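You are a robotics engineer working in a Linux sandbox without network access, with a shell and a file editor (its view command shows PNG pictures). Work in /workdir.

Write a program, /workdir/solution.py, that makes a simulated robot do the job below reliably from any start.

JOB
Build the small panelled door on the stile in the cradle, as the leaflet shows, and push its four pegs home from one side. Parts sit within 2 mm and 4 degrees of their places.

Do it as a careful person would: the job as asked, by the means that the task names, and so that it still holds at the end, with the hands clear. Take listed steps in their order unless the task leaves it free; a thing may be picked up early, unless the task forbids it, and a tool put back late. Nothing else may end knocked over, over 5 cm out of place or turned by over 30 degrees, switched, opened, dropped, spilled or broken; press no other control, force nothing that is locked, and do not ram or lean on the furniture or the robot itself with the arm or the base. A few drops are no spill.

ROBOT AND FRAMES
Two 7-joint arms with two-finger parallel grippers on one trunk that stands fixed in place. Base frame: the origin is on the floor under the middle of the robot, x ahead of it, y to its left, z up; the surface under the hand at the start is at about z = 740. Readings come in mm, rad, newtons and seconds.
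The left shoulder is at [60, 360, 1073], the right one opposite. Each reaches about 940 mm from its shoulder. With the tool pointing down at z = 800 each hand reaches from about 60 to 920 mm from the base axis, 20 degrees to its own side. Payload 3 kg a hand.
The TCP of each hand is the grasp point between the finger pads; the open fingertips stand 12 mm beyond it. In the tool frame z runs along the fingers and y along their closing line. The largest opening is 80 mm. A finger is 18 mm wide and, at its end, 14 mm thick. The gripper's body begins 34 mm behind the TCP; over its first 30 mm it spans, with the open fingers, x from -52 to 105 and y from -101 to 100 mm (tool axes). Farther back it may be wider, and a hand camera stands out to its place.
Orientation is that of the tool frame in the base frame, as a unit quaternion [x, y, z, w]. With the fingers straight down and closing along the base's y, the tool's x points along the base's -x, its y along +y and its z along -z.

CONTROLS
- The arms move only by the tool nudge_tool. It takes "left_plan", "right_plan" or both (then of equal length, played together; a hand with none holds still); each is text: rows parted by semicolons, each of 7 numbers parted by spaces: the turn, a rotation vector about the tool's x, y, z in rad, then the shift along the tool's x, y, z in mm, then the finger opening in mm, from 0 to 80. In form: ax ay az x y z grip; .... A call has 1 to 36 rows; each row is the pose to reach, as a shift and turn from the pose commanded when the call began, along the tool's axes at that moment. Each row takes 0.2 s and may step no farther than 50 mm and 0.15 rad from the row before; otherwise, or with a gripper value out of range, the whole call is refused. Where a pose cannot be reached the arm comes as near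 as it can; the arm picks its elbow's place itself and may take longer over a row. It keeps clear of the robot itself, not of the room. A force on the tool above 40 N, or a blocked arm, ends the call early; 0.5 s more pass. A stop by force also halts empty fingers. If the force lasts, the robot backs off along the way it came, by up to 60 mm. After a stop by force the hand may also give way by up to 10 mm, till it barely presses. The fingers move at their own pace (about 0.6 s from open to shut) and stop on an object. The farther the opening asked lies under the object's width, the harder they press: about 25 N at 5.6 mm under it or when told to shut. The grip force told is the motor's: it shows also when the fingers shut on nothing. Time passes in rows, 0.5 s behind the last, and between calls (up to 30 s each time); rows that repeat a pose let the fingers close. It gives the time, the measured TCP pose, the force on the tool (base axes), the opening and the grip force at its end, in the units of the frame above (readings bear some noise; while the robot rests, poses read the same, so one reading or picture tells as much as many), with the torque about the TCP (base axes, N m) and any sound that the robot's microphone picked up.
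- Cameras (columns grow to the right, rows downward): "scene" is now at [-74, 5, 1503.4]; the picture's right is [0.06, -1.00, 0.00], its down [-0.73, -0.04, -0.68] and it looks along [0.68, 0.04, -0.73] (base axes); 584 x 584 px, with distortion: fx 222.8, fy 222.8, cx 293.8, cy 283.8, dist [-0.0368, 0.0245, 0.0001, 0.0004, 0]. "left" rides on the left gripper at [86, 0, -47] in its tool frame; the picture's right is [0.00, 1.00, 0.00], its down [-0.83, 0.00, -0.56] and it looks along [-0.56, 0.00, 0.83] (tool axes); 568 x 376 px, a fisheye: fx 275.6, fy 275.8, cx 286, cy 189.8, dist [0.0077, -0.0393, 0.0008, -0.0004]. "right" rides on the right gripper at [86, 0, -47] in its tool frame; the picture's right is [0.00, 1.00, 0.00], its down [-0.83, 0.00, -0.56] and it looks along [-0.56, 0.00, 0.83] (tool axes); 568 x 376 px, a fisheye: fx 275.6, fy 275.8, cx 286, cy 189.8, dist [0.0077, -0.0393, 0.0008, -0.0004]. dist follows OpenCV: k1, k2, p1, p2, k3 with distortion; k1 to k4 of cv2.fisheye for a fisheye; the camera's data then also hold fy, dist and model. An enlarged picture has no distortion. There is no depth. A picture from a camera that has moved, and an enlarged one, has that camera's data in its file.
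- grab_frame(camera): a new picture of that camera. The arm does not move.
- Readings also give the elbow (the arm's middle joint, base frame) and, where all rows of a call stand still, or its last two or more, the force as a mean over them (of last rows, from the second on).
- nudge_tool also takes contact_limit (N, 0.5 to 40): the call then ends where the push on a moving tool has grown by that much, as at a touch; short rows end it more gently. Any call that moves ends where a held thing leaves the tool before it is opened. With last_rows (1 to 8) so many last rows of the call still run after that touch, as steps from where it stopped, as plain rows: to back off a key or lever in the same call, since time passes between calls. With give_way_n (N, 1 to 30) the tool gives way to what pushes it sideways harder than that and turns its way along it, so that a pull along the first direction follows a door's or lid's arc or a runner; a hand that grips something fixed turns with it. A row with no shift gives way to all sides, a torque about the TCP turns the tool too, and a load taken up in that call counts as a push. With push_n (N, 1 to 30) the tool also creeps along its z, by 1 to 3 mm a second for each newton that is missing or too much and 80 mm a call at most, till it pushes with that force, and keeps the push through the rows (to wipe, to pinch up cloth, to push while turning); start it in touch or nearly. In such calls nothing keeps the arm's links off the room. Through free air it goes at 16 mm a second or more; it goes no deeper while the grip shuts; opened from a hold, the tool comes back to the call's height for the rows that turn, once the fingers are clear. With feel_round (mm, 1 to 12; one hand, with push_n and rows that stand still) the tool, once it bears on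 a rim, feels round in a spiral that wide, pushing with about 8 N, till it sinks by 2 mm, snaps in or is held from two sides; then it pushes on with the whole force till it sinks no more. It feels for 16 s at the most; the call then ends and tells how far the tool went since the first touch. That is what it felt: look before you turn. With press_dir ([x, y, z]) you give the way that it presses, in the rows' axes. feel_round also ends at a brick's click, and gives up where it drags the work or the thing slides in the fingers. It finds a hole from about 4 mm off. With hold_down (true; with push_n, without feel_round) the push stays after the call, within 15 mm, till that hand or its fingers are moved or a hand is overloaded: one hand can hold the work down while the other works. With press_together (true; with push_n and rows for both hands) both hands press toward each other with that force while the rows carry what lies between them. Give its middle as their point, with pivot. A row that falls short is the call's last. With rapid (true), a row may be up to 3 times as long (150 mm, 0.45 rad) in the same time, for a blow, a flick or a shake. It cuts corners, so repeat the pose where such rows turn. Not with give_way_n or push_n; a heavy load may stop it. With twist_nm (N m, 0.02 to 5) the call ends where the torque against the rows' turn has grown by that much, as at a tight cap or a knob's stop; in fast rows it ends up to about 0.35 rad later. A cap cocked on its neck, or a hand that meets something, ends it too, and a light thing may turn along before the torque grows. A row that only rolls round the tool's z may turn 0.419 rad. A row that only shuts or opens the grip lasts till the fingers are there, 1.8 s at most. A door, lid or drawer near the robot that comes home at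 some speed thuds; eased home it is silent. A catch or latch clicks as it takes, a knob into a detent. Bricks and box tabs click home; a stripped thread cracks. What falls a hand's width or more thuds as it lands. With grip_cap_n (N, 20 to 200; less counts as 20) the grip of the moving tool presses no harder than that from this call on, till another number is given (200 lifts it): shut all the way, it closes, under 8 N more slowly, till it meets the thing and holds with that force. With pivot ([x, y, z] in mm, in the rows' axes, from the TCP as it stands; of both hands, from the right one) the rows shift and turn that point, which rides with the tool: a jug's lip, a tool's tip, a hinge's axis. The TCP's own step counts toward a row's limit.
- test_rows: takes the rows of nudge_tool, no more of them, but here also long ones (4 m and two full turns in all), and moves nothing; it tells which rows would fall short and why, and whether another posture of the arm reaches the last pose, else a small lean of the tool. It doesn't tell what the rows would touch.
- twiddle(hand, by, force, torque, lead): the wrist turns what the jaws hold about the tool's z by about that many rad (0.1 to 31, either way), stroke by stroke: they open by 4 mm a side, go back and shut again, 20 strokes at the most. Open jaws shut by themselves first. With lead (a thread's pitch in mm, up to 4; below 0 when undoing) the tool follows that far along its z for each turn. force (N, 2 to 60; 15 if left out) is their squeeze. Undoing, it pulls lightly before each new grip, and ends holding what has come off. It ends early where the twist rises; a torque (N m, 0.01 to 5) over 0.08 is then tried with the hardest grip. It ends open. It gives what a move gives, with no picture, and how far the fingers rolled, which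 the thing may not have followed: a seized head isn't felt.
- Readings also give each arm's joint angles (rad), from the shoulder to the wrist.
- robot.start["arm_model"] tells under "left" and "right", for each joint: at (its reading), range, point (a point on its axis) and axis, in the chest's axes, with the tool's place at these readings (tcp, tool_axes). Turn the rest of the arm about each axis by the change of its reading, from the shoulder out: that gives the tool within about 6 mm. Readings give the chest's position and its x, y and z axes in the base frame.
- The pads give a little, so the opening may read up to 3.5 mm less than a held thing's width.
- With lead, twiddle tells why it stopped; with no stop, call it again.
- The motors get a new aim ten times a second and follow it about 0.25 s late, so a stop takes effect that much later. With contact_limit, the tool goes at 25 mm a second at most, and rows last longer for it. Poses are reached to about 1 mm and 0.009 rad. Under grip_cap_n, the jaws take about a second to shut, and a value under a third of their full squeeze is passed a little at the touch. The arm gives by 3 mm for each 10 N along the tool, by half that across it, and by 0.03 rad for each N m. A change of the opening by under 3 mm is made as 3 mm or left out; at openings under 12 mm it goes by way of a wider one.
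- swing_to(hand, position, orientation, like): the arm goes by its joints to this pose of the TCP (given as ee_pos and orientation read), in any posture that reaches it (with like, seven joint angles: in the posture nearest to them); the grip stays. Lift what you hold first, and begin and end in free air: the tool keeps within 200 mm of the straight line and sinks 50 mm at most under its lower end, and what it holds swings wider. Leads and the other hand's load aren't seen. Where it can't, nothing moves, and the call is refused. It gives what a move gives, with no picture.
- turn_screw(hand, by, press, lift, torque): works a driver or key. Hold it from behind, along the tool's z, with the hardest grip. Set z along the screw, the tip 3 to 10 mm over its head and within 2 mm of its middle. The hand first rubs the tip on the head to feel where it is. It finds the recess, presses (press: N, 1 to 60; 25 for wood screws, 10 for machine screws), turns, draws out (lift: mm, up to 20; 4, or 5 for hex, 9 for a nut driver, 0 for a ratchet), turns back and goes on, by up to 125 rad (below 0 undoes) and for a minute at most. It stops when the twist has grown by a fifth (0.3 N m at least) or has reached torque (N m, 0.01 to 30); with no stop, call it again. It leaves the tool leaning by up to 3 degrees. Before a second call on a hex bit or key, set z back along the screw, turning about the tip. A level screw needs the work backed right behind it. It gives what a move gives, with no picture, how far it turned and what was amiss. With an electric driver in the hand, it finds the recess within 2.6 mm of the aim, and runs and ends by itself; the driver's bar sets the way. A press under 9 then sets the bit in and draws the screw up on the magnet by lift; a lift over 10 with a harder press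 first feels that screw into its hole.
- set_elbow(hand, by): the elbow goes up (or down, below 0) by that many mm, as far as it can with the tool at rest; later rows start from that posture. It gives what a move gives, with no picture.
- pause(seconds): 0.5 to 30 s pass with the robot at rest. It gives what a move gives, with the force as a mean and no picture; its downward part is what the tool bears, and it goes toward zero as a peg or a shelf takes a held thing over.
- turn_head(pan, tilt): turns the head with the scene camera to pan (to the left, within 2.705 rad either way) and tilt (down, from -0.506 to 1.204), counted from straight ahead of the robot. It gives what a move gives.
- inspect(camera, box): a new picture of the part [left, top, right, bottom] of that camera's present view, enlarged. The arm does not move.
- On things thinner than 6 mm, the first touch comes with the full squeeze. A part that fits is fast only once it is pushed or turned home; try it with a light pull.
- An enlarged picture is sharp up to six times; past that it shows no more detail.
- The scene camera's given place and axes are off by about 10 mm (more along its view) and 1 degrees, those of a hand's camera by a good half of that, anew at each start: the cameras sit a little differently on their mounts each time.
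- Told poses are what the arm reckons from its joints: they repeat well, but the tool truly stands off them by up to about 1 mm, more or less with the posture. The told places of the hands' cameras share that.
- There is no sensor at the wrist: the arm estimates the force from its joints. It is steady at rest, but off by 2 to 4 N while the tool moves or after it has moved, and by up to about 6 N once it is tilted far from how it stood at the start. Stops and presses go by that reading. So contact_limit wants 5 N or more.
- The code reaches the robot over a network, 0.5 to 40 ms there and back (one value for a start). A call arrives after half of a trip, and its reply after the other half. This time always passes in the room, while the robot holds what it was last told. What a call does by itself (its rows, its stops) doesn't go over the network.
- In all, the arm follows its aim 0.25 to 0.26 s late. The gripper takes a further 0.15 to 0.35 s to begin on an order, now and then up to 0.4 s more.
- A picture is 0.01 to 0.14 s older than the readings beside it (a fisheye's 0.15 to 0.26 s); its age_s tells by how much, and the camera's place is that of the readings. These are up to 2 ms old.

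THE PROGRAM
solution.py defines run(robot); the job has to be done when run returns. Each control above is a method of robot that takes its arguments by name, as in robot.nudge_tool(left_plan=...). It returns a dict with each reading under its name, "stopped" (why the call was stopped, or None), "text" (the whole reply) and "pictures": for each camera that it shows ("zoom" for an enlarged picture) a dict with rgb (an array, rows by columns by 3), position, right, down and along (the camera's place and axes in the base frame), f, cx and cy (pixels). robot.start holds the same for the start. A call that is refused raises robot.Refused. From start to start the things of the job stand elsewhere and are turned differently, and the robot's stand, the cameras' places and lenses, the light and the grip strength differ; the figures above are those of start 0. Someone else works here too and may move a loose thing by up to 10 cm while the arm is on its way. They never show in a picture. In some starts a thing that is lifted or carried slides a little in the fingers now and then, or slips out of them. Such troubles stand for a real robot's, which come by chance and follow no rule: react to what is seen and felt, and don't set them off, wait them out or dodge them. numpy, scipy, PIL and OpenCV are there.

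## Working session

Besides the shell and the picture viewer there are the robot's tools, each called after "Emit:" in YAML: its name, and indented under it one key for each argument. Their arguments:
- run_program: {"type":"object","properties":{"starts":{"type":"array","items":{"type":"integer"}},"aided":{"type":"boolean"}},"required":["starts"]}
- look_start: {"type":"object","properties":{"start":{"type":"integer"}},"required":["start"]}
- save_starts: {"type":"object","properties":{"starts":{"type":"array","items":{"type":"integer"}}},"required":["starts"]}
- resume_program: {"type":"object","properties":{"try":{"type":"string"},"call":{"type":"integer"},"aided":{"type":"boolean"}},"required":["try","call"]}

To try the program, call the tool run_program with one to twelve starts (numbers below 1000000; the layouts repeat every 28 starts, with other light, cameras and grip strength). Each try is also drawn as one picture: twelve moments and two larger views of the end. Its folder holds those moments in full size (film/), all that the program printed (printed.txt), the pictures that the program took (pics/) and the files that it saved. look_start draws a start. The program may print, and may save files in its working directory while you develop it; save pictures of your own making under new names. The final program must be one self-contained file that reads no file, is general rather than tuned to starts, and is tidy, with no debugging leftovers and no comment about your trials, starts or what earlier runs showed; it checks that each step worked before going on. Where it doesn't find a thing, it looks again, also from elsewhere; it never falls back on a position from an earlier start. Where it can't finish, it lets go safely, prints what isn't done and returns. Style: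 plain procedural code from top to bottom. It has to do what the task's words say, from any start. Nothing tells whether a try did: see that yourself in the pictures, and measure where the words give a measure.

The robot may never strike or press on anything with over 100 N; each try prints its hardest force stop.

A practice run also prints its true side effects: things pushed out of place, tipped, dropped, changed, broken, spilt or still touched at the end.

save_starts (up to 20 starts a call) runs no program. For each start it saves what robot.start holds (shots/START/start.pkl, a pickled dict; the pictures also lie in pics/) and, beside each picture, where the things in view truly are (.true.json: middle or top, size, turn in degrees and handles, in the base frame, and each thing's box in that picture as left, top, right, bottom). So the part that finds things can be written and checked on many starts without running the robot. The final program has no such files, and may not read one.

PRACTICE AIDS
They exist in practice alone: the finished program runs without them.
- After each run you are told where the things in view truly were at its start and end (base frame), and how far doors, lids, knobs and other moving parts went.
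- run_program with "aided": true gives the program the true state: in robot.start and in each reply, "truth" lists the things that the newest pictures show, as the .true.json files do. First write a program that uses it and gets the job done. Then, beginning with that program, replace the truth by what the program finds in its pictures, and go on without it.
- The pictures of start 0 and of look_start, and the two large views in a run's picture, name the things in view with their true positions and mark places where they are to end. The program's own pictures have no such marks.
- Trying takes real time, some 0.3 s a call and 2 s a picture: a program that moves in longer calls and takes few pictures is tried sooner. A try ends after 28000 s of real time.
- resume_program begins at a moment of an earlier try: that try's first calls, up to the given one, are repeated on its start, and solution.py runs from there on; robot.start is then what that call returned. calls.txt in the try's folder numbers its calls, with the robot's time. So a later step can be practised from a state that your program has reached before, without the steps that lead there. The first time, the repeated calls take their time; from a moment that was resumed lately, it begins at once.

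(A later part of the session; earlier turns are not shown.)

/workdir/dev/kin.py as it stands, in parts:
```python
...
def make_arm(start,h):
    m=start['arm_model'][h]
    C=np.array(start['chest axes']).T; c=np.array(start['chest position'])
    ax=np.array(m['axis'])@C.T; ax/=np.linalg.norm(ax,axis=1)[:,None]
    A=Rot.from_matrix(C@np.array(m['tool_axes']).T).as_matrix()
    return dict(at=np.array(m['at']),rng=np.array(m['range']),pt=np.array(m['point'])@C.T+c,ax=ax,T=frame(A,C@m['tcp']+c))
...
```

View /tmp/a.png

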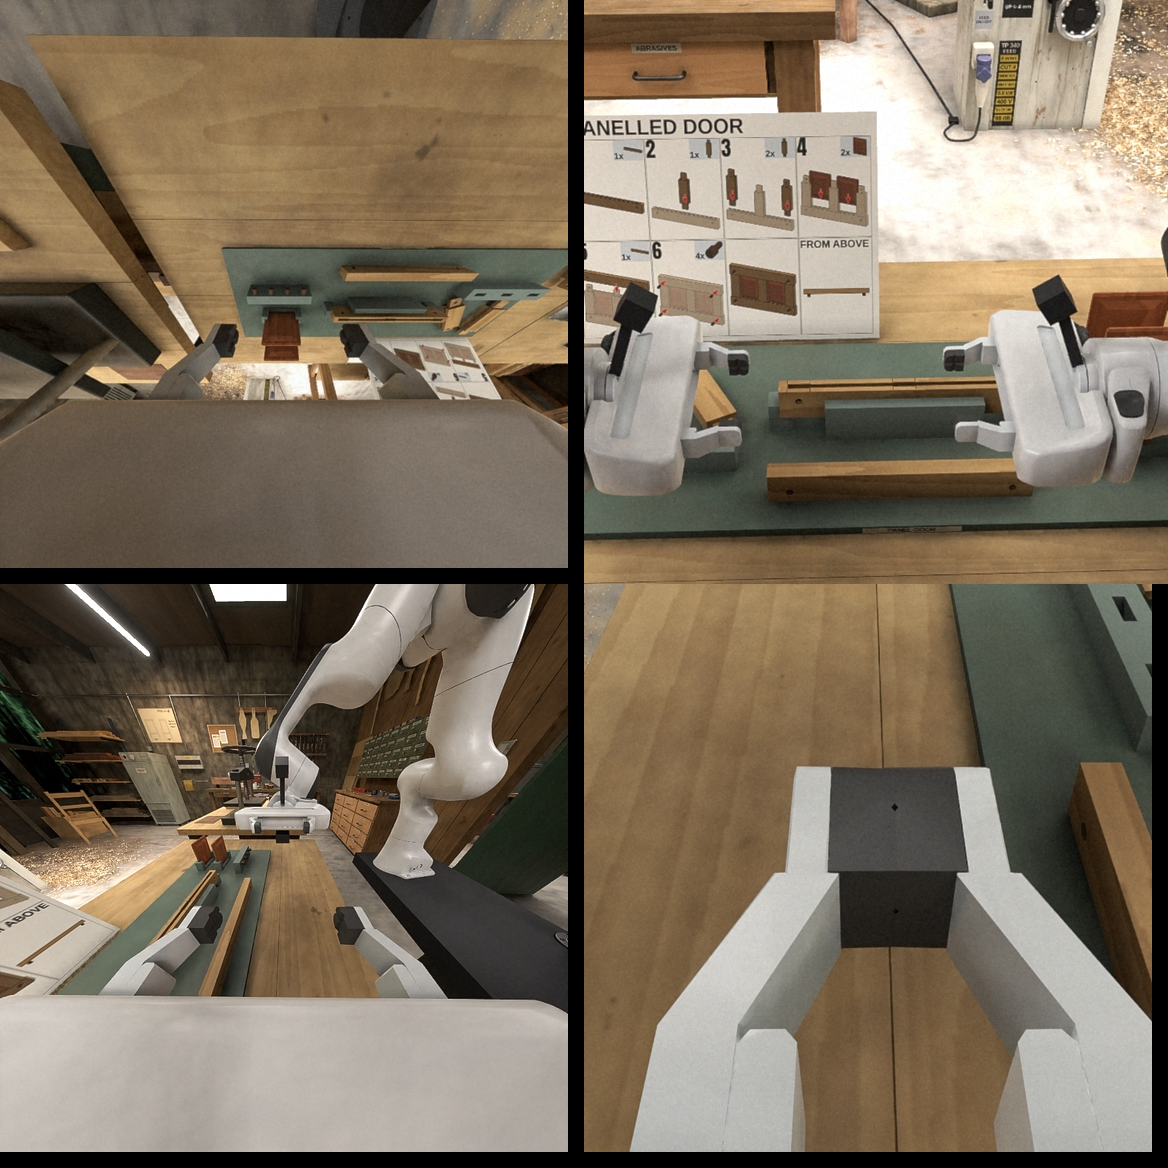

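```bash
cd /workdir; cat > dev/g0.py <<'EOF'
import json, glob, itertools
import numpy as np, cv2
from PIL import Image
from scipy.spatial.transform import Rotation as Rot
def frame(R=np.eye(3), p=(0,0,0)):
    T=np.eye(4); T[:3,:3]=R; T[:3,3]=p; return T
def twist(v): return frame(Rot.from_rotvec(v[3:]).as_matrix(), v[:3])
def apply(T,P): return np.asarray(P)@T[:3,:3].T+T[:3,3]
inv=np.linalg.inv
def block(x,y,z):
    return np.array([[[[a,b,c] for c in z] for b in y] for a in x],float)
def taper(c,axis,side,inset):
    c=c.copy(); f=np.moveaxis(c,axis,0)[side]
    f-=np.sign(f-f.mean((0,1)))*np.array(inset); return c
def planes(solids):
    N=[];O=[]
    for c in solids:
        for a in range(3):
            for f in np.moveaxis(c,a,0):
                n=np.cross(f[1,1]-f[0,0],f[1,0]-f[0,1]); n/=np.linalg.norm(n)
                n*=np.sign(n@(f.mean((0,1))-c.mean((0,1,2))))
                N.append(n);O.append(n@f[0,0])
    return np.array(N),np.array(O)
def depth(N,O,P):
    return (P@N.T-O).reshape(*P.shape[:-1],-1,6).max(-1).min(-1)
def edges(solids):
    return np.array([e for c in solids for a in range(3) for e in np.moveaxis(c,a,2).reshape(4,2,3)])
def shape(solids,extra=(),step=3.,like=None):
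    N,O=planes(solids); E=edges(solids); ne=len(E)
    if len(extra): E=np.concatenate([E,np.array(extra)])
    if like is None:
        idx=[];fr=[]
        for i,(a,b) in enumerate(E):
            n=max(1,int(np.linalg.norm(b-a)/step)); idx+=[i]*n; fr+=list((np.arange(n)+.5)/n)
        idx=np.array(idx);fr=np.array(fr)
    else: idx,fr=like['idx'],like['fr']
    D=E[idx,1]-E[idx,0]; P=E[idx,0]+D*fr[:,None]; D/=np.linalg.norm(D,axis=1)[:,None]
    if like is None:
        U=np.cross(D,[.31,.53,.79]);U/=np.linalg.norm(U,axis=1)[:,None];V=np.cross(D,U)
        a=np.arange(72)*np.pi/36
        occ=(depth(N,O,P[:,None]+.1*(U[:,None]*np.cos(a)[:,None]+V[:,None]*np.sin(a)[:,None]))<1e-6).mean(1)
        k=((abs(occ-.5)>.025)&(occ<.97))|(idx>=ne)
        P,D,idx,fr=P[k],D[k],idx[k],fr[k]
    return dict(N=N,O=O,P=P,D=D,idx=idx,fr=fr)
def ring(c,r,n=12):
    a=np.arange(n+1)*2*np.pi/n; r=r/np.cos(np.pi/n)
    p=np.array(c)+r*np.c_[0*a,np.cos(a),np.sin(a)]
    return [[p[i],p[i+1]] for i in range(n)]
def hidden(sh,T,P,eye):
    Ti=inv(T);P=apply(Ti,P);e=apply(Ti,eye)
    a=P@sh['N'].T-sh['O']+.08; b=e@sh['N'].T-sh['O']+.08
    t=a/(a-b+1e-12)
    t0=np.where(a>0,np.where(b>0,2,t),0).reshape(len(P),-1,6).max(2)
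    t1=np.where((a<=0)&(b>0),t,1).reshape(len(P),-1,6).min(2)
    return (t0<t1).any(1)
def load(path):
    j=json.load(open(path[:-4]+'.json')); im=np.array(Image.open(path).convert('RGB'))
    R=Rot.from_matrix(np.array([j['right'],j['down'],j['along']]).T).as_matrix()
    return dict(T0=frame(R,j['position']),f=j['f'],c=np.array([j['cx'],j['cy']]),rgb=im,img=cv2.GaussianBlur(im.astype(np.float32),(0,0),.8),name=path)
def proj(v,C,P):
    Q=apply(inv(C),P); return Q[...,:2]/Q[...,2:]*v['f']+v['c'],Q
def search(v,u,n,r):
    s=np.arange(-r-2,r+3); t=np.c_[-n[:,1],n[:,0]]
    acc=0
    for k in (-2,0,2):
        g=(u[:,None]+n[:,None]*s[:,None]+k*t[:,None]).astype(np.float32)
        acc=acc+cv2.remap(v['img'],g[...,0],g[...,1],cv2.INTER_LINEAR,borderMode=cv2.BORDER_REPLICATE)/3
    g=np.linalg.norm(acc[:,2:]-acc[:,:-2],axis=2)/(np.sqrt(acc[:,1:-1].mean(2)+10))
    m=g[:,1:-1]; pk=(m>=g[:,:-2])&(m>g[:,2:])
    sc=np.where(pk,np.minimum(m,3)**.7,0)*np.exp(-.5*(s[2:-2]/(.7*r))**2)
    k=sc.argmax(1); i=np.arange(len(u))
    a,b,c=g[i,k],g[i,k+1],g[i,k+2]
    d=s[2:-2][k]+.5*(a-c)/np.minimum(a-2*b+c,-1e-6)
    return d,np.where(sc.max(1)>0,b,0)
def draw(v,C,bodies,scale=1):
    im=cv2.resize(v['rgb'],None,fx=scale,fy=scale,interpolation=cv2.INTER_CUBIC)
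    for sh,T in bodies:
        P=apply(T,sh['P']); u,Q=proj(v,C,P); ok=(Q[:,2]>20)&(abs(u-284)<290).all(1)
        if not ok.any(): continue
        P,u=P[ok],u[ok]; ok=np.ones(len(P),bool)
        for s2,T2 in bodies: ok&=~hidden(s2,T2,P,C[:3,3])
        for x in u[ok]: cv2.circle(im,tuple(int(round(a)) for a in ((x+.5)*scale-.5)*8),7,(0,255,255),-1,cv2.LINE_AA,3)
    return im
def back(v,C,uv,z=None,x=None,y=None):
    d=C[:3,:3]@np.r_[(np.array(uv)-v['c'])/v['f'],1]; o=C[:3,3]
    k,val=(2,z) if z is not None else (0,x) if x is not None else (1,y)
    return o+d*(val-o[k])/d[k]
EOF
cat > dev/meas.py <<'EOF'
import sys; sys.path.insert(0,'/workdir/dev')
from g0 import *
import pickle
par=dict(rs=54,rt=4,rw=13,ch=4,cx=2.5,cy=2.5,gd=13,gw=3.5,hz=68,hr=4.3,
 mw=4.4,ml=13.5,my=125,sg=3.5,sd=13,shz=6,shy=125,shr=4.3,md=-10,
 ck=100,cki=11.5,cko=24,ckz=804,e0=151,e1=163,ex=11,ez=800,
 bx0=-85,bx1=-55,by0=185,by1=400,bz=784,s0=212,sp=80,sw=4.5,sl=14.5,
 px0=-70,px1=-46,py0=-375,py1=-215,pz=804,
 r0=39,r1=61,rx=12,rz=782,rg=3.5,ri=49.5,rb=760,
 pw=49,ph=58.5,pt=3,pe=8,pb=22,pf=7)
def rail(p,mid,like=None):
    s=p['rs'];g=p['gd'];w=p['gw']
    S=[block((-11,-w),(-20,20),(-s,s)),block((w,11),(-20,20),(-s,s)),block((-w,w),(-g if mid else -20,g),(-s,s))]
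    X=[]
    for k in (-1,1):
        S.append(block((-p['rt'],p['rt']),(-p['rw'],p['rw']),(k*s,k*(81-p['ch']))))
        S.append(taper(block((-p['rt'],p['rt']),(-p['rw'],p['rw']),(k*(81-p['ch']),k*81)),2,1,(p['cx'],p['cy'],0)))
        if not mid:
            for m in (-1,1): X+=ring((m*p['rt'],0,k*p['hz']),p['hr'])
    return shape(S,X,2.,like)
def stile(p,like=None):
    my,ml=p['my'],p['ml']; cuts=[-150,-my-ml,-my+ml,-ml,ml,my-ml,my+ml,150]; S=[];X=[]
    for i in range(7):
        y=cuts[i:i+2]
        if i in (0,6): S.append(block((-11,11),y,(-20,20)));continue
        w,fl=(p['mw'],p['md']) if i%2 else (p['sg'],p['sd'])
        S+=[block((-11,-w),y,(-20,20)),block((w,11),y,(-20,20)),block((-w,w),y,(-20,fl))]
    for k in (-1,1):
        for m in (-1,1): X+=ring((m*11,k*p['shy'],p['shz']),p['shr'])
    return shape(S,X,2.5,like)
def panel(p,like=None):
    w,h,t,e,b=p['pw'],p['ph'],p['pt'],p['pe'],p['pb']
    S=[block((-t,t),(-w,w),(-h,h))]
    for k in (-1,1): S.append(taper(block((k*t,k*p['pf']),(e-w,w-e),(e-h,h-e)),0,1,(0,b-e,b-e)))
    return shape(S,(),2.5,like)
def jig(p,like=None):
    S=[block((-170,170),(-430,430),(740,752))]
    for k in (-1,1):
        S.append(block((k*p['cki'],k*p['cko']),(-p['ck'],p['ck']),(752,p['ckz'])))
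        S.append(block((-p['ex'],p['ex']),(k*p['e0'],k*p['e1']),(752,p['ez'])))
    xm=(p['bx0']+p['bx1'])/2; z=(752,p['bz']); Y=(p['by0'],p['by1'])
    S+=[block((p['bx0'],xm-p['sw']),Y,z),block((xm+p['sw'],p['bx1']),Y,z)]
    cuts=[Y[0]]+[p['s0']+i*p['sp']+k*p['sl'] for i in range(3) for k in (-1,1)]+[Y[1]]
    for i in range(4): S.append(block((xm-p['sw'],xm+p['sw']),cuts[2*i:2*i+2],z))
    S.append(block((p['px0'],p['px1']),(p['py0'],p['py1']),(752,p['pz'])))
    for x in (30,105):
        for k in (-1,1):
            S.append(block((x-p['rx'],x+p['rx']),(-290+k*p['ri'],-290+k*p['r1']),(752,p['rz'])))
            for m in (-1,1): S.append(block((x+m*p['rg'],x+m*p['rx']),(-290+k*p['r0'],-290+k*p['ri']),(752,p['rz'])))
    return shape(S,(),4.,like)
def models(p,like=None):
    L=like or {}
    return dict(mid=rail(p,True,L.get('mid')),end=rail(p,False,L.get('end')),stile=stile(p,L.get('stile')),panel=panel(p,L.get('panel')),jig=jig(p,L.get('jig')))
def lying(c,d,up):
    z=np.array([np.cos(np.radians(d)),np.sin(np.radians(d)),0])
    if up=='x': x=np.array([0,0,1.]);y=np.cross(z,x)
    else: y=np.array([0,0,1.]);x=np.cross(y,z)
    return frame(np.c_[x,y,z],c)
bodies=[['jig',frame(p=(790,-70,0))],['stile',frame(p=(790,-70,796))],['stile',frame(np.diag([1,-1,-1.]),(672,-60,772))],
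 ['end',lying((832,176,763),28,'x')],['mid',lying((846,282,763),177,'x')],['end',lying((648,413,760),-3,'y')],
 ['panel',frame(p=(820,-360,811.5))],['panel',frame(p=(895,-360,811.5))]]
views=[load(f) for f in sorted(glob.glob('/workdir/runs/003_start3/pics/*zoom.png'))]
for v in views: v['h']=0 if int(v['name'][-12:-9])<32 else 1
if __name__=='__main__':
    M=models(par)
    ims=[draw(views[i],views[i]['T0'],[(M[k],T) for k,T in bodies]) for i in (0,8,11,18)]
    Image.fromarray(np.vstack([np.hstack(ims[:2]),np.hstack(ims[2:])])).save('/tmp/a.png')
EOF
python3 dev/meas.py
```

```text
(no output)
```

View /tmp/a.png

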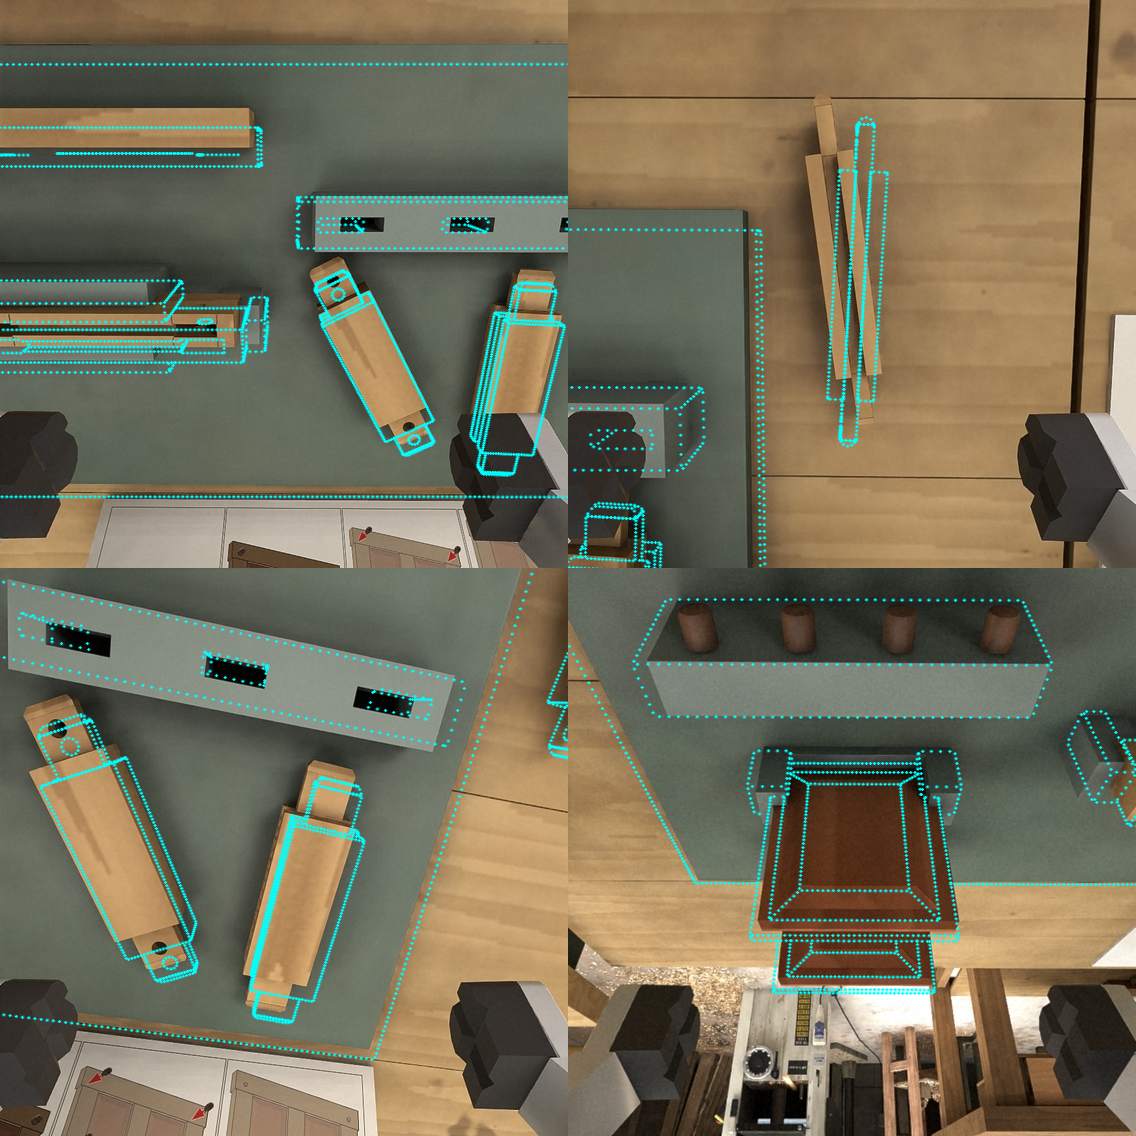

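```bash
cd /workdir; cat > dev/ba.py <<'EOF'
import sys; sys.path.insert(0,'/workdir/dev')
from g0 import *
def bundle(views,bodies,par,models,cams,sched,fixed=(0,),vs=(.5,.002),verbose=True):
    nb,nv=len(bodies),len(views)
    for v in views: v.setdefault('d',np.zeros(6))
    for r,free,moving in sched:
        M=models(par); keys=list(free)
        dM={k:models({**par,k:par[k]+.01},M) for k in keys}
        n=6*nb+12+6*nv+len(keys); H=np.zeros((n,n)); g=np.zeros(n); res=[]
        for iv,v in enumerate(views):
            C=v['T0']@cams[v['h']]@twist(v['d']); v['C']=C
            for ib,(k,T) in enumerate(bodies):
                sh=M[k]; P=apply(T,sh['P']); u,Q=proj(v,C,P)
                i=np.where((Q[:,2]>20)&(abs(u-284)<280).all(1))[0]
                if len(i)==0: continue
                for k2,T2 in bodies: 
                    if len(i): i=i[~hidden(M[k2],T2,P[i],C[:3,3])]
                if len(i)==0: continue
                Q=Q[i];u=u[i]; R=(inv(C)@T)[:3,:3]; D=sh['D'][i]@R.T
                t=D[:,:2]*Q[:,2:]-Q[:,:2]*D[:,2:]; t/=np.linalg.norm(t,axis=1)[:,None]+1e-9; nn=np.c_[-t[:,1],t[:,0]]
                rr=int(max(3,r*(v['f']/446)**.8))
                d,s=search(v,u,nn,rr)
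                G=v['f']/Q[:,2:]*np.c_[nn,-(nn*Q[:,:2]).sum(1)/Q[:,2]]
                J=np.zeros((len(i),n)); Go=G@R
                J[:,6*ib:6*ib+6]=np.c_[Go,np.cross(sh['P'][i],Go)]
                Jc=-np.c_[G,np.cross(Q,G)]
                J[:,6*nb+6*v['h']:][:,:6]=Jc; J[:,6*nb+12+6*iv:][:,:6]=Jc
                for j,kk in enumerate(keys): J[:,n-len(keys)+j]=(Go*(dM[kk][k]['P'][i]-sh['P'][i])).sum(1)/.01
                sg=rr/4
                w=np.clip(s-.4,0,1.5)/(1+(d/sg)**2)**2/sg**2*.2
                H+=J.T@(J*w[:,None]); g+=J.T@(w*d); res+=list(abs(d[s>1]))
        pr=np.r_[np.tile([1/5**2]*3+[1/.05**2]*3,nb),np.tile([1/8**2]*3+[1/.015**2]*3,2),np.tile([1/vs[0]**2]*3+[1/vs[1]**2]*3,nv),[1/3**2]*len(keys)]
        for b in range(nb):
            if b in fixed or not moving: pr[6*b:6*b+6]=1e9
        x0=np.zeros(n); x0[6*nb+12:6*nb+12+6*nv]=np.concatenate([v['d'] for v in views])
        x=np.linalg.solve(H+np.diag(pr),g-pr*x0)
        for b in range(nb): bodies[b][1]=bodies[b][1]@twist(x[6*b:6*b+6])
        for h in range(2): cams[h]=cams[h]@twist(x[6*nb+6*h:][:6])
        for iv,v in enumerate(views): v['d']=v['d']+x[6*nb+12+6*iv:][:6]
        for j,k in enumerate(keys): par[k]+=x[n-len(keys)+j]
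        if verbose: print(r,'median',np.round(np.median(res),2))
    for v in views: v['C']=v['T0']@cams[v['h']]@twist(v['d'])
EOF
cat > dev/meas2.py <<'EOF'
from meas import *
from ba import *
np.set_printoptions(precision=2,suppress=True,linewidth=150)
par.update(s0=220,sp=70,by0=192,by1=388,px0=-70,py0=-371,py1=-219,ck=90)
bodies[5][1]=lying((648,413,760),5,'y')
bodies[3][1]=bodies[3][1]@twist([0,0,0,np.pi,0,0])@twist([0,0,0,0,0,0])
cams=[np.eye(4),np.eye(4)]
lo=[v for v in views if v['f']<500 and v is not views[17]]
K=[k for k in par if k not in('md','rb')]
bundle(lo,bodies,par,models,cams,[(22,(),0)]*4+[(12,(),0)]*3+[(10,K,1)]*3+[(6,K,1)]*2,vs=(.2,.001))
bundle(views,bodies,par,models,cams,[(6,K,1)]*3+[(4,K,1)]*3+[(2,K,1)]*4)
print({k:round(float(v),2) for k,v in par.items()})
for c in cams: print(c[:3,3],np.degrees(Rot.from_matrix(c[:3,:3]).as_rotvec()))
for k,T in bodies: print(k,T[:3,3],np.degrees(Rot.from_matrix(T[:3,:3]).as_euler('xyz')))
for v in views: print(v['name'][-12:-9],v['d'][:3],np.degrees(v['d'][3:]))
pickle.dump((par,bodies,[(v['C']) for v in views]),open('/tmp/fit.pkl','wb'))
M=models(par)
ims=[draw(views[i],views[i]['C'],[(M[k],T) for k,T in bodies]) for i in (1,7,9,18)]
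Image.fromarray(np.vstack([np.hstack(ims[:2]),np.hstack(ims[2:])])).save('/tmp/a.png')
EOF
cd dev; time python3 meas2.py
```

```text
22 median 4.53
22 median 4.12
22 median 3.84
22 median 3.54
12 median 2.63
12 median 2.39
12 median 2.26
10 median 1.96
10 median 1.69
10 median 1.42
6 median 0.99
6 median 0.93
6 median 0.96
6 median 0.87
6 median 0.8
4 median 0.61
4 median 0.56
4 median 0.53
2 median 0.48
2 median 0.46
2 median 0.44
2 median 0.43
{'rs': 53.71, 'rt': 3.89, 'rw': 13.07, 'ch': 1.18, 'cx': 0.97, 'cy': 5.14, 'gd': 10.86, 'gw': 3.73, 'hz': 66.4, 'hr': 4.31, 'mw': 3.95, 'ml': 11.54, 'my': 125.21, 'sg': 3.49, 'sd': 17.09, 'shz': 5.96, 'shy': 125.77, 'shr': 5.04, 'md': -10.0, 'ck': 91.27, 'cki': 9.9, 'cko': 26.72, 'ckz': 804.7, 'e0': 149.68, 'e1': 160.84, 'ex': 10.54, 'ez': 799.47, 'bx0': -85.72, 'bx1': -54.71, 'by0': 193.48, 'by1': 387.91, 'bz': 786.09, 's0': 221.15, 'sp': 70.55, 'sw': 3.69, 'sl': 15.97, 'px0': -69.77, 'px1': -44.05, 'py0': -374.7, 'py1': -215.29, 'pz': 803.79, 'r0': 40.89, 'r1': 57.86, 'rx': 13.86, 'rz': 791.7, 'rg': 3.46, 'ri': 49.63, 'rb': 760.0, 'pw': 49.17, 'ph': 58.52, 'pt': 1.95, 'pe': 7.76, 'pb': 20.73, 'pf': 7.88}
[ 2.01 -2.62  1.62] [-0.86 -0.25  0.18]
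[-4.42  4.4  -5.01] [ 0.29  0.09 -0.11]
jig [790. -70.   0.] [ 0.    0.01 -0.  ]
stile [790.28 -70.22 795.94] [ 0.08 -0.05 -0.03]
stile [670.88 -60.02 769.89] [179.2    0.5    0.34]
end [831.46 176.   762.35] [120.42 -89.58 -92.9 ]
mid [845.24 280.84 761.34] [-94.57 -86.99  90.97]
end [647.69 413.38 759.38] [91.21 -0.17 95.84]
panel [ 821.02 -360.11  811.26] [-0.01 -0.12  0.14]
panel [ 895.92 -359.81  811.96] [-0.04  0.11  0.21]
003 [-0.05  0.42 -0.23] [-0.1   0.14  0.04]
004 [0.15 0.43 0.03] [-0.09  0.05 -0.01]
006 [0.29 0.26 0.16] [-0.01  0.17  0.06]
007 [0.33 0.17 0.15] [-0.03  0.11 -0.02]
010 [ 0.69 -0.97 -0.65] [0.02 0.11 0.15]
011 [0.02 0.34 0.11] [ 0.04 -0.01 -0.11]
013 [-0.63  0.07  0.3 ] [ 0.11 -0.24 -0.04]
014 [-0.48 -0.04  0.02] [ 0.01 -0.08 -0.01]
017 [-1.16 -0.51  0.19] [ 0.13 -0.2   0.02]
019 [ 0.42 -0.26 -0.47] [-0.09  0.11 -0.2 ]
022 [-0.6  -0.16  0.2 ] [ 0.04 -0.11 -0.01]
024 [ 0.65 -0.24  0.74] [ 0.07  0.14 -0.05]
027 [-0.05  0.34  0.16] [ 0.03 -0.23  0.13]
029 [ 0.42  0.16 -0.71] [-0.11  0.05  0.04]
033 [-0.62 -0.04 -0.16] [ 0.29  0.03 -0.02]
034 [-0.22 -0.62  0.01] [ 0.15 -0.06 -0.01]
036 [0.32 0.09 0.11] [-0.26  0.    0.04]
037 [-0.    0.51 -0.11] [-0.1  -0.    0.01]
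040 [ 1.1   0.36 -0.16] [ 0.14  0.2  -0.04]
042 [ 0.13 -1.38  0.15] [-0.23 -0.2   0.37]
044 [-0.29  0.04 -0.1 ] [-0.19  0.   -0.19]
047 [-0.28  0.91  0.11] [ 0.21  0.04 -0.07]
048 [-0.14  0.13  0.16] [-0.   -0.01 -0.09]
real	0m38.165s
user	0m48.758s
sys	0m4.715s
```

View /tmp/a.png

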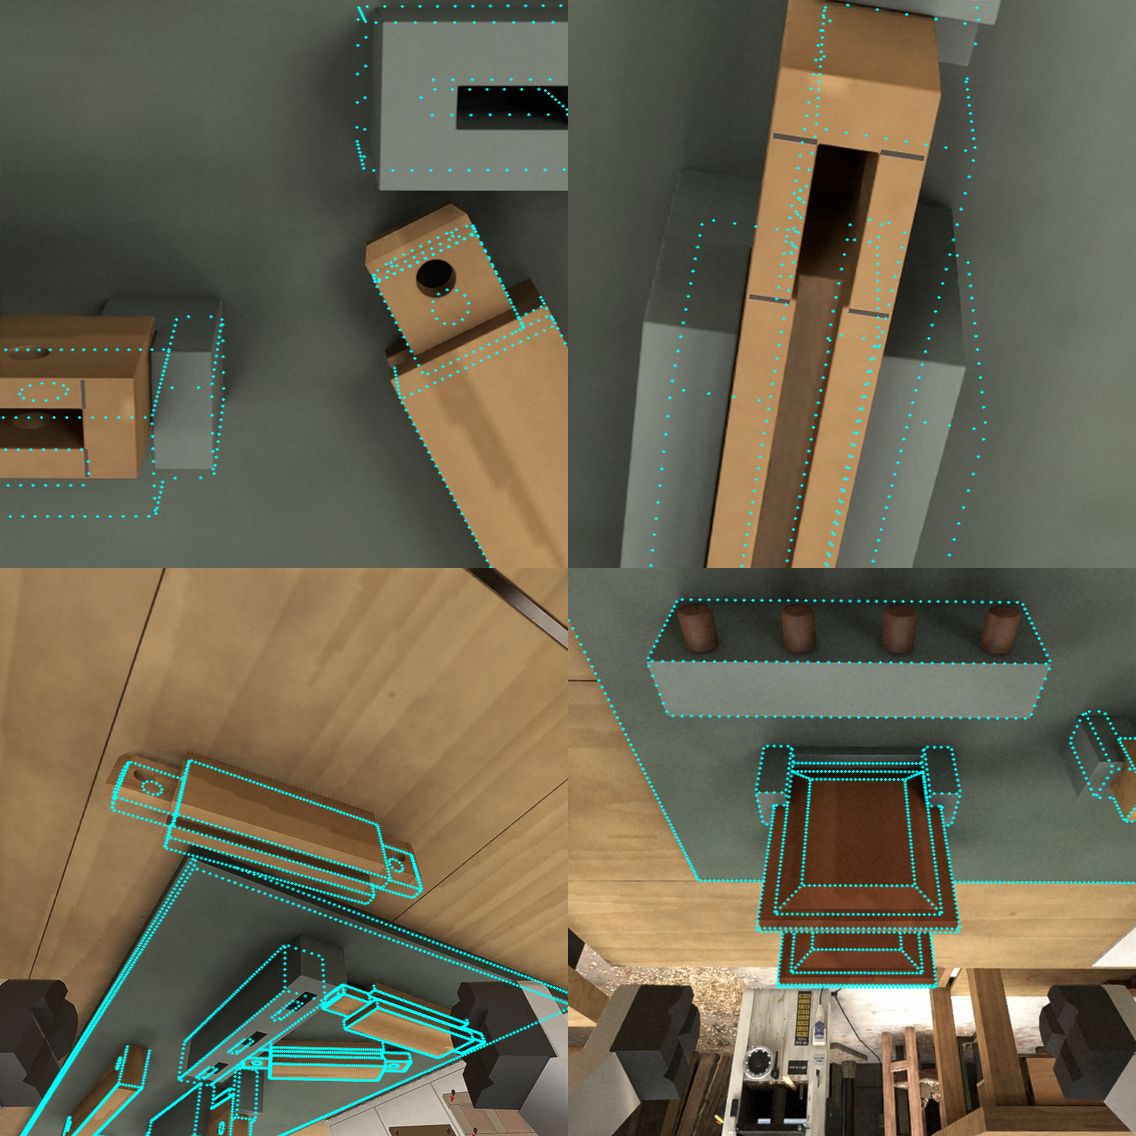

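```bash
cd /workdir; cat >> dev/g0.py <<'EOF'
BINS=12
def edge_maps(v,blur):
    im=np.sqrt(cv2.GaussianBlur(v['rgb'].astype(np.float32),(0,0),1.0)+10)*2
    gx=cv2.Sobel(im,-1,1,0)/4; gy=cv2.Sobel(im,-1,0,1)/4
    a=cv2.GaussianBlur((gx*gx-gy*gy).sum(2),(0,0),.8); b=cv2.GaussianBlur((2*gx*gy).sum(2),(0,0),.8)
    m=np.hypot(a,b)**.5; ph=np.arctan2(b,a)/2
    Y,X=np.indices(m.shape).astype(np.float32); c,s=np.cos(ph),np.sin(ph)
    top=(m>=cv2.remap(m,X+c,Y+s,1))&(m>=cv2.remap(m,X-c,Y-s,1))
    m0=max(.5,3*np.median(m))
    w=top*m**2/(m**2+m0**2)
    out=[]
    for k in range(BINS):
        d=np.abs((ph-k*np.pi/BINS+np.pi/2)%np.pi-np.pi/2)
        out.append(np.minimum(1,cv2.GaussianBlur((w*np.clip(1.7-d*BINS/np.pi*1.2,0,1)).astype(np.float32),(0,0),blur)*blur*2.5))
    return np.array(out)
def support(v,E,Ts,P,D):
    Q=np.einsum('kij,nj->kni',Ts[:,:3,:3],P)+Ts[:,None,:3,3]; Dd=np.einsum('kij,nj->kni',Ts[:,:3,:3],D)
    u=np.rint(Q[...,:2]/Q[...,2:]*v['f']+v['c']).astype(int)
    t=Dd[...,:2]*Q[...,2:]-Q[...,:2]*Dd[...,2:]
    k=np.rint(np.arctan2(t[...,0],-t[...,1])*BINS/np.pi).astype(int)%BINS
    ok=((u>=0)&(u<E.shape[1])).all(-1)
    u=np.clip(u,0,E.shape[1]-1)
    return E[k,u[...,1],u[...,0]]*ok
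def twists(X):
    T=np.tile(np.eye(4),(len(X),1,1)); T[:,:3,:3]=Rot.from_rotvec(X[:,3:]).as_matrix(); T[:,:3,3]=X[:,:3]; return T
def climb(f,sig,n=300,it=12,x0=None):
    rng=np.random.default_rng(0); mu=np.zeros(len(sig)) if x0 is None else x0; C=np.diag(np.array(sig,float)**2)
    for _ in range(it):
        X=rng.multivariate_normal(mu,C,n); X[0]=mu; s=f(X); e=X[np.argsort(-s)[:n//12]]
        C=.35*C+.65*np.cov(e.T); mu=e.mean(0)
    return mu,s.max()
def visible(v,C,bodies):
    PP=[];DD=[]
    for sh,T in bodies:
        P=apply(T,sh['P']); u,Q=proj(v,C,P); i=np.where((Q[:,2]>20)&(abs(u-284)<284).all(1))[0]
        for s2,T2 in bodies:
            if len(i): i=i[~hidden(s2,T2,P[i],C[:3,3])]
        PP.append(P[i]);DD.append(sh['D'][i]@T[:3,:3].T)
    return np.concatenate(PP),np.concatenate(DD)
EOF
cd dev; python3 - <<'EOF'
import re
s=open('meas2.py').read()
s=s.replace("bundle(lo,bodies,par,models,cams,[(22,(),0)]*4+[(12,(),0)]*3+[(10,K,1)]*3+[(6,K,1)]*2,vs=(.2,.001))",
"""M=models(par)
for h in (0,1):
    data=[]
    for v in lo:
        if v['h']==h:
            P,D=visible(v,v['T0'],[(M[k],T) for k,T in bodies]); Ti=inv(v['T0']); data.append((v,edge_maps(v,3),apply(Ti,P[::5]),D[::5]@Ti[:3,:3].T))
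    x,s=climb(lambda X:sum(support(v,E,twists(X),P,D).sum(1) for v,E,P,D in data),[6]*3+[.012]*3,n=500,it=20)
    cams[h]=inv(twist(x)); print(x,s)
bundle(lo,bodies,par,models,cams,[(5,(),0)]*2+[(5,(),1)]*2+[(6,K,1)]*5,vs=(.3,.001))""")
open('meas2.py','w').write(s)
EOF
time python3 meas2.py
```

```text
[-7.02 -8.05 -3.86  0.    0.01  0.  ] 2221.6978
[ 4.02 -3.03  4.67 -0.    0.    0.  ] 1506.2184
5 median 1.25
5 median 1.04
5 median 0.86
5 median 0.7
6 median 0.64
6 median 0.5
6 median 0.42
6 median 0.38
6 median 0.32
6 median 0.33
6 median 0.28
6 median 0.25
4 median 0.23
4 median 0.21
4 median 0.2
2 median 0.2
2 median 0.2
2 median 0.19
2 median 0.19
{'rs': 51.96, 'rt': 3.86, 'rw': 13.01, 'ch': 3.19, 'cx': 2.13, 'cy': 2.16, 'gd': 12.64, 'gw': 3.48, 'hz': 66.95, 'hr': 4.35, 'mw': 4.24, 'ml': 13.28, 'my': 126.12, 'sg': 3.41, 'sd': 13.07, 'shz': 5.37, 'shy': 126.15, 'shr': 4.33, 'md': -10.0, 'ck': 94.56, 'cki': 9.97, 'cko': 26.96, 'ckz': 803.12, 'e0': 150.16, 'e1': 164.03, 'ex': 10.71, 'ez': 799.63, 'bx0': -87.06, 'bx1': -55.65, 'by0': 191.65, 'by1': 388.28, 'bz': 784.16, 's0': 213.25, 'sp': 71.93, 'sw': 6.72, 'sl': 13.25, 'px0': -69.78, 'px1': -44.07, 'py0': -374.62, 'py1': -215.41, 'pz': 803.85, 'r0': 40.6, 'r1': 57.77, 'rx': 13.87, 'rz': 791.53, 'rg': 3.51, 'ri': 49.47, 'rb': 760.0, 'pw': 48.74, 'ph': 58.1, 'pt': 3.13, 'pe': 8.97, 'pb': 20.27, 'pf': 7.09}
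[6.61 7.36 3.83] [-0.33 -0.44 -0.09]
[-4.45  4.26 -5.  ] [ 0.25  0.12 -0.12]
jig [790. -70.   0.] [ 0. -0.  0.]
stile [790.   -70.34 796.21] [ 0.05 -0.06  0.02]
stile [671.85 -60.27 772.19] [179.99   0.25   0.02]
end [831.95 175.86 763.27] [-171.98  -89.9  -160.23]
mid [845.92 282.   763.2 ] [ 112.17  -89.89 -115.39]
end [648.02 413.38 759.92] [90.    0.3  97.94]
panel [ 820.11 -360.11  811.09] [-0.09  0.   -0.01]
panel [ 895.07 -360.16  812.01] [ 0.05 -0.04 -0.18]
003 [ 0.13  0.41 -0.4 ] [-0.13 -0.01 -0.06]
004 [-0.1   0.41 -0.55] [-0.12 -0.01 -0.03]
006 [0.48 0.45 0.05] [-0.01  0.03 -0.03]
007 [ 0.15  0.11 -0.04] [-0.03  0.03 -0.02]
010 [ 0.26 -0.38 -0.11] [0.21 0.02 0.07]
011 [-0.29 -0.78 -0.07] [ 0.11 -0.06  0.04]
013 [-0.13 -0.53  0.45] [-0.01  0.03  0.03]
014 [-0.13 -0.18  0.22] [ 0.07 -0.07  0.11]
017 [ 0.91  0.51 -0.13] [-0.16  0.14 -0.1 ]
019 [-0.52 -0.48 -0.6 ] [ 0.24  0.01 -0.1 ]
022 [0.09 0.49 0.26] [-0.11 -0.   -0.04]
024 [0.12 0.01 0.53] [-0.02 -0.    0.04]
027 [-0.5   0.26  0.73] [-0.01 -0.06  0.23]
029 [-0.47 -0.32 -0.34] [-0.02 -0.04 -0.14]
033 [-0.63  0.05  0.01] [ 0.32  0.   -0.01]
034 [-0.13 -0.75 -0.16] [ 0.11 -0.04 -0.01]
036 [-0.02  0.1   0.15] [-0.24  0.03  0.07]
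037 [-0.    0.46 -0.18] [-0.1  -0.    0.01]
040 [ 1.14  0.37 -0.07] [ 0.18  0.15 -0.02]
042 [ 0.43 -1.51  0.07] [-0.26 -0.25  0.34]
044 [-0.4   0.13 -0.2 ] [-0.18  0.03 -0.2 ]
047 [-0.24  0.89  0.24] [ 0.16  0.06 -0.08]
048 [-0.15  0.25  0.15] [ 0.01  0.02 -0.1 ]
real	1m3.982s
user	1m13.336s
sys	0m6.960s
```

View /tmp/a.png

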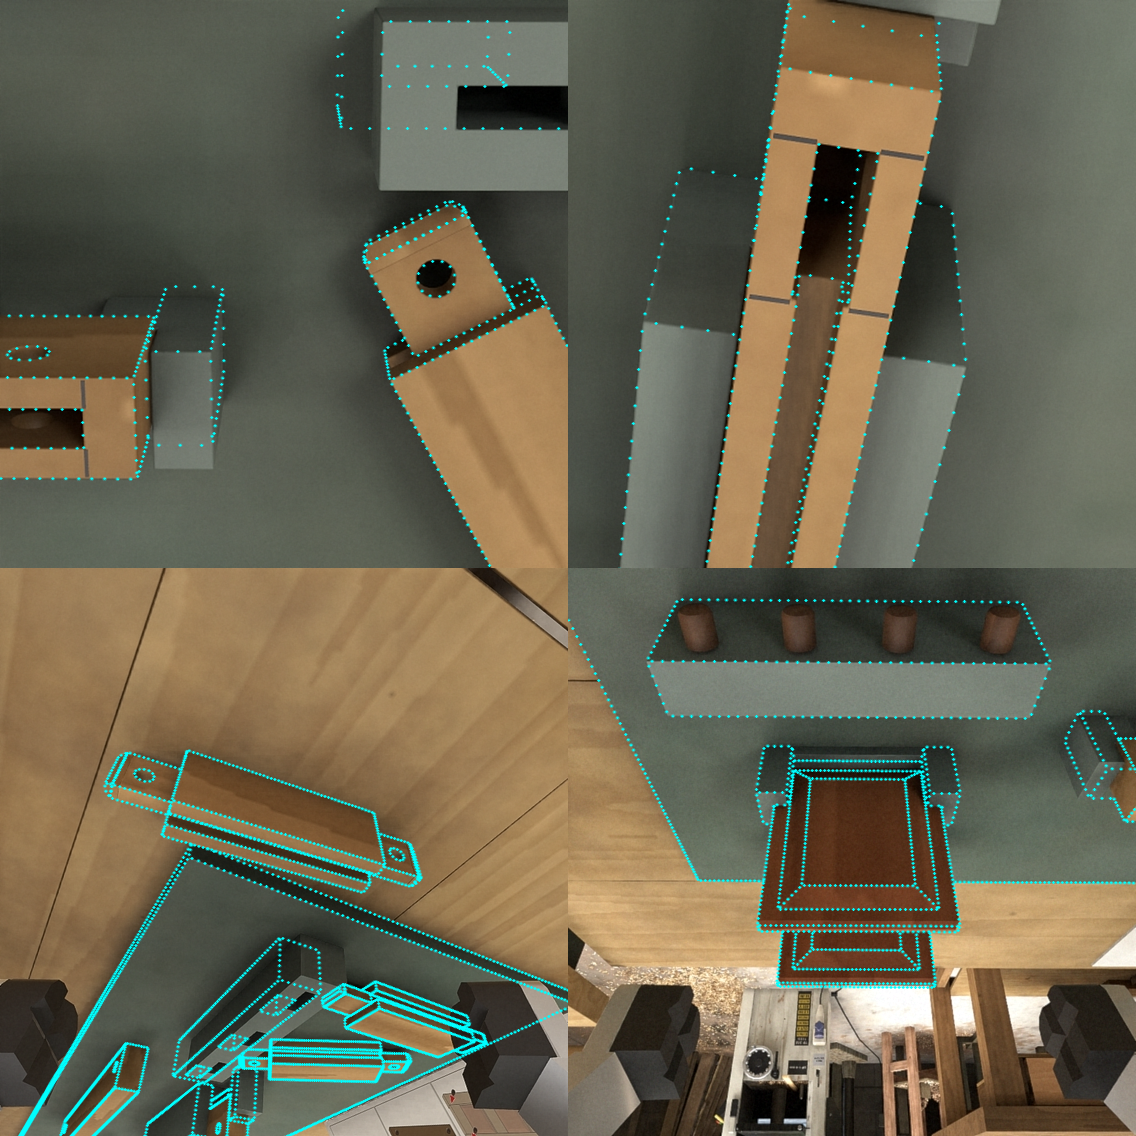

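```bash
cd /workdir/dev; cat > /tmp/t.py <<'EOF'
import sys; sys.path.insert(0,'/workdir/dev')
from meas import *
np.set_printoptions(precision=1,suppress=True)
par,bodies,Cs=pickle.load(open('/tmp/fit.pkl','rb'))
def b(i,uv,**k): print(i,uv,back(views[i],Cs[i],uv,**k)-[790,-70,0])
for uv in [(380,22),(380,190),(457,86),(457,129)]: b(1,uv,z=784)
for uv in [(8,13),(8,100),(454,107),(433,183),(47,55),(111,68),(207,87),(355,118),(413,129)]: b(11,uv,z=784)
for uv in [(155,351),(213,351),(213,468),(155,468)]: b(1,uv,z=800)
for uv in [(222,297),(105,297)]: b(1,uv,z=752)
for uv in [(75,322),(397,366)]: b(7,uv,z=804)
for uv in [(112,169),(384,207)]: b(7,uv,z=752)
# rectified pictures
def ortho(i,o,ex,ey,w,h,s):
    Y,X=np.indices((int(h*s),int(w*s)))/s
    P=np.array(o)+X[...,None]*np.array(ex)+Y[...,None]*np.array(ey)
    u,_=proj(views[i],Cs[i],P); u=u.astype(np.float32)
    im=cv2.remap(views[i]['rgb'],u[...,0],u[...,1],cv2.INTER_CUBIC)
    return im
A=ortho(5,[779,-70+100,820],[0,1,0],[0,0,-1],70,70,8)
B=ortho(22,[790-20,-70-160,816],[0,1,0],[1,0,0],70,70,8)
im=np.vstack([np.hstack([views[4]['rgb'],views[21]['rgb']]),np.hstack([views[22]['rgb'],views[20]['rgb']])])
im=(255*(im/255.)**.7).astype(np.uint8)
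Image.fromarray(im).save('/tmp/a.png')
EOF
python3 /tmp/t.py
```

```text
1 (380, 22) [-77.9 199.5 784. ]
1 (380, 190) [-42.2 200.2 784. ]
1 (457, 86) [-64.6 216.  784. ]
1 (457, 129) [-55.5 216.3 784. ]
11 (8, 13) [-77.2 200.4 784. ]
11 (8, 100) [-42.4 200.  784. ]
11 (454, 107) [-77.9 399.7 784. ]
11 (433, 183) [-42.7 400.4 784. ]
11 (47, 55) [-64.1 216.6 784. ]
11 (111, 68) [-64.2 243.9 784. ]
11 (207, 87) [-64.6 286.3 784. ]
11 (355, 118) [-64.5 355.3 784. ]
11 (413, 129) [-65.  383.5 784. ]
1 (155, 351) [-10.9 152.4 800. ]
1 (213, 351) [-10.9 164.6 800. ]
1 (213, 468) [ 16.  164.2 800. ]
1 (155, 468) [ 16.  151.6 800. ]
1 (222, 297) [ -8.  163.9 752. ]
1 (105, 297) [ -7.9 135.  752. ]
7 (75, 322) [-26.8  95.  804. ]
7 (397, 366) [ 26.6  95.3 804. ]
7 (112, 169) [-27.  94. 752.]
7 (384, 207) [ 27.   94.7 752. ]
```

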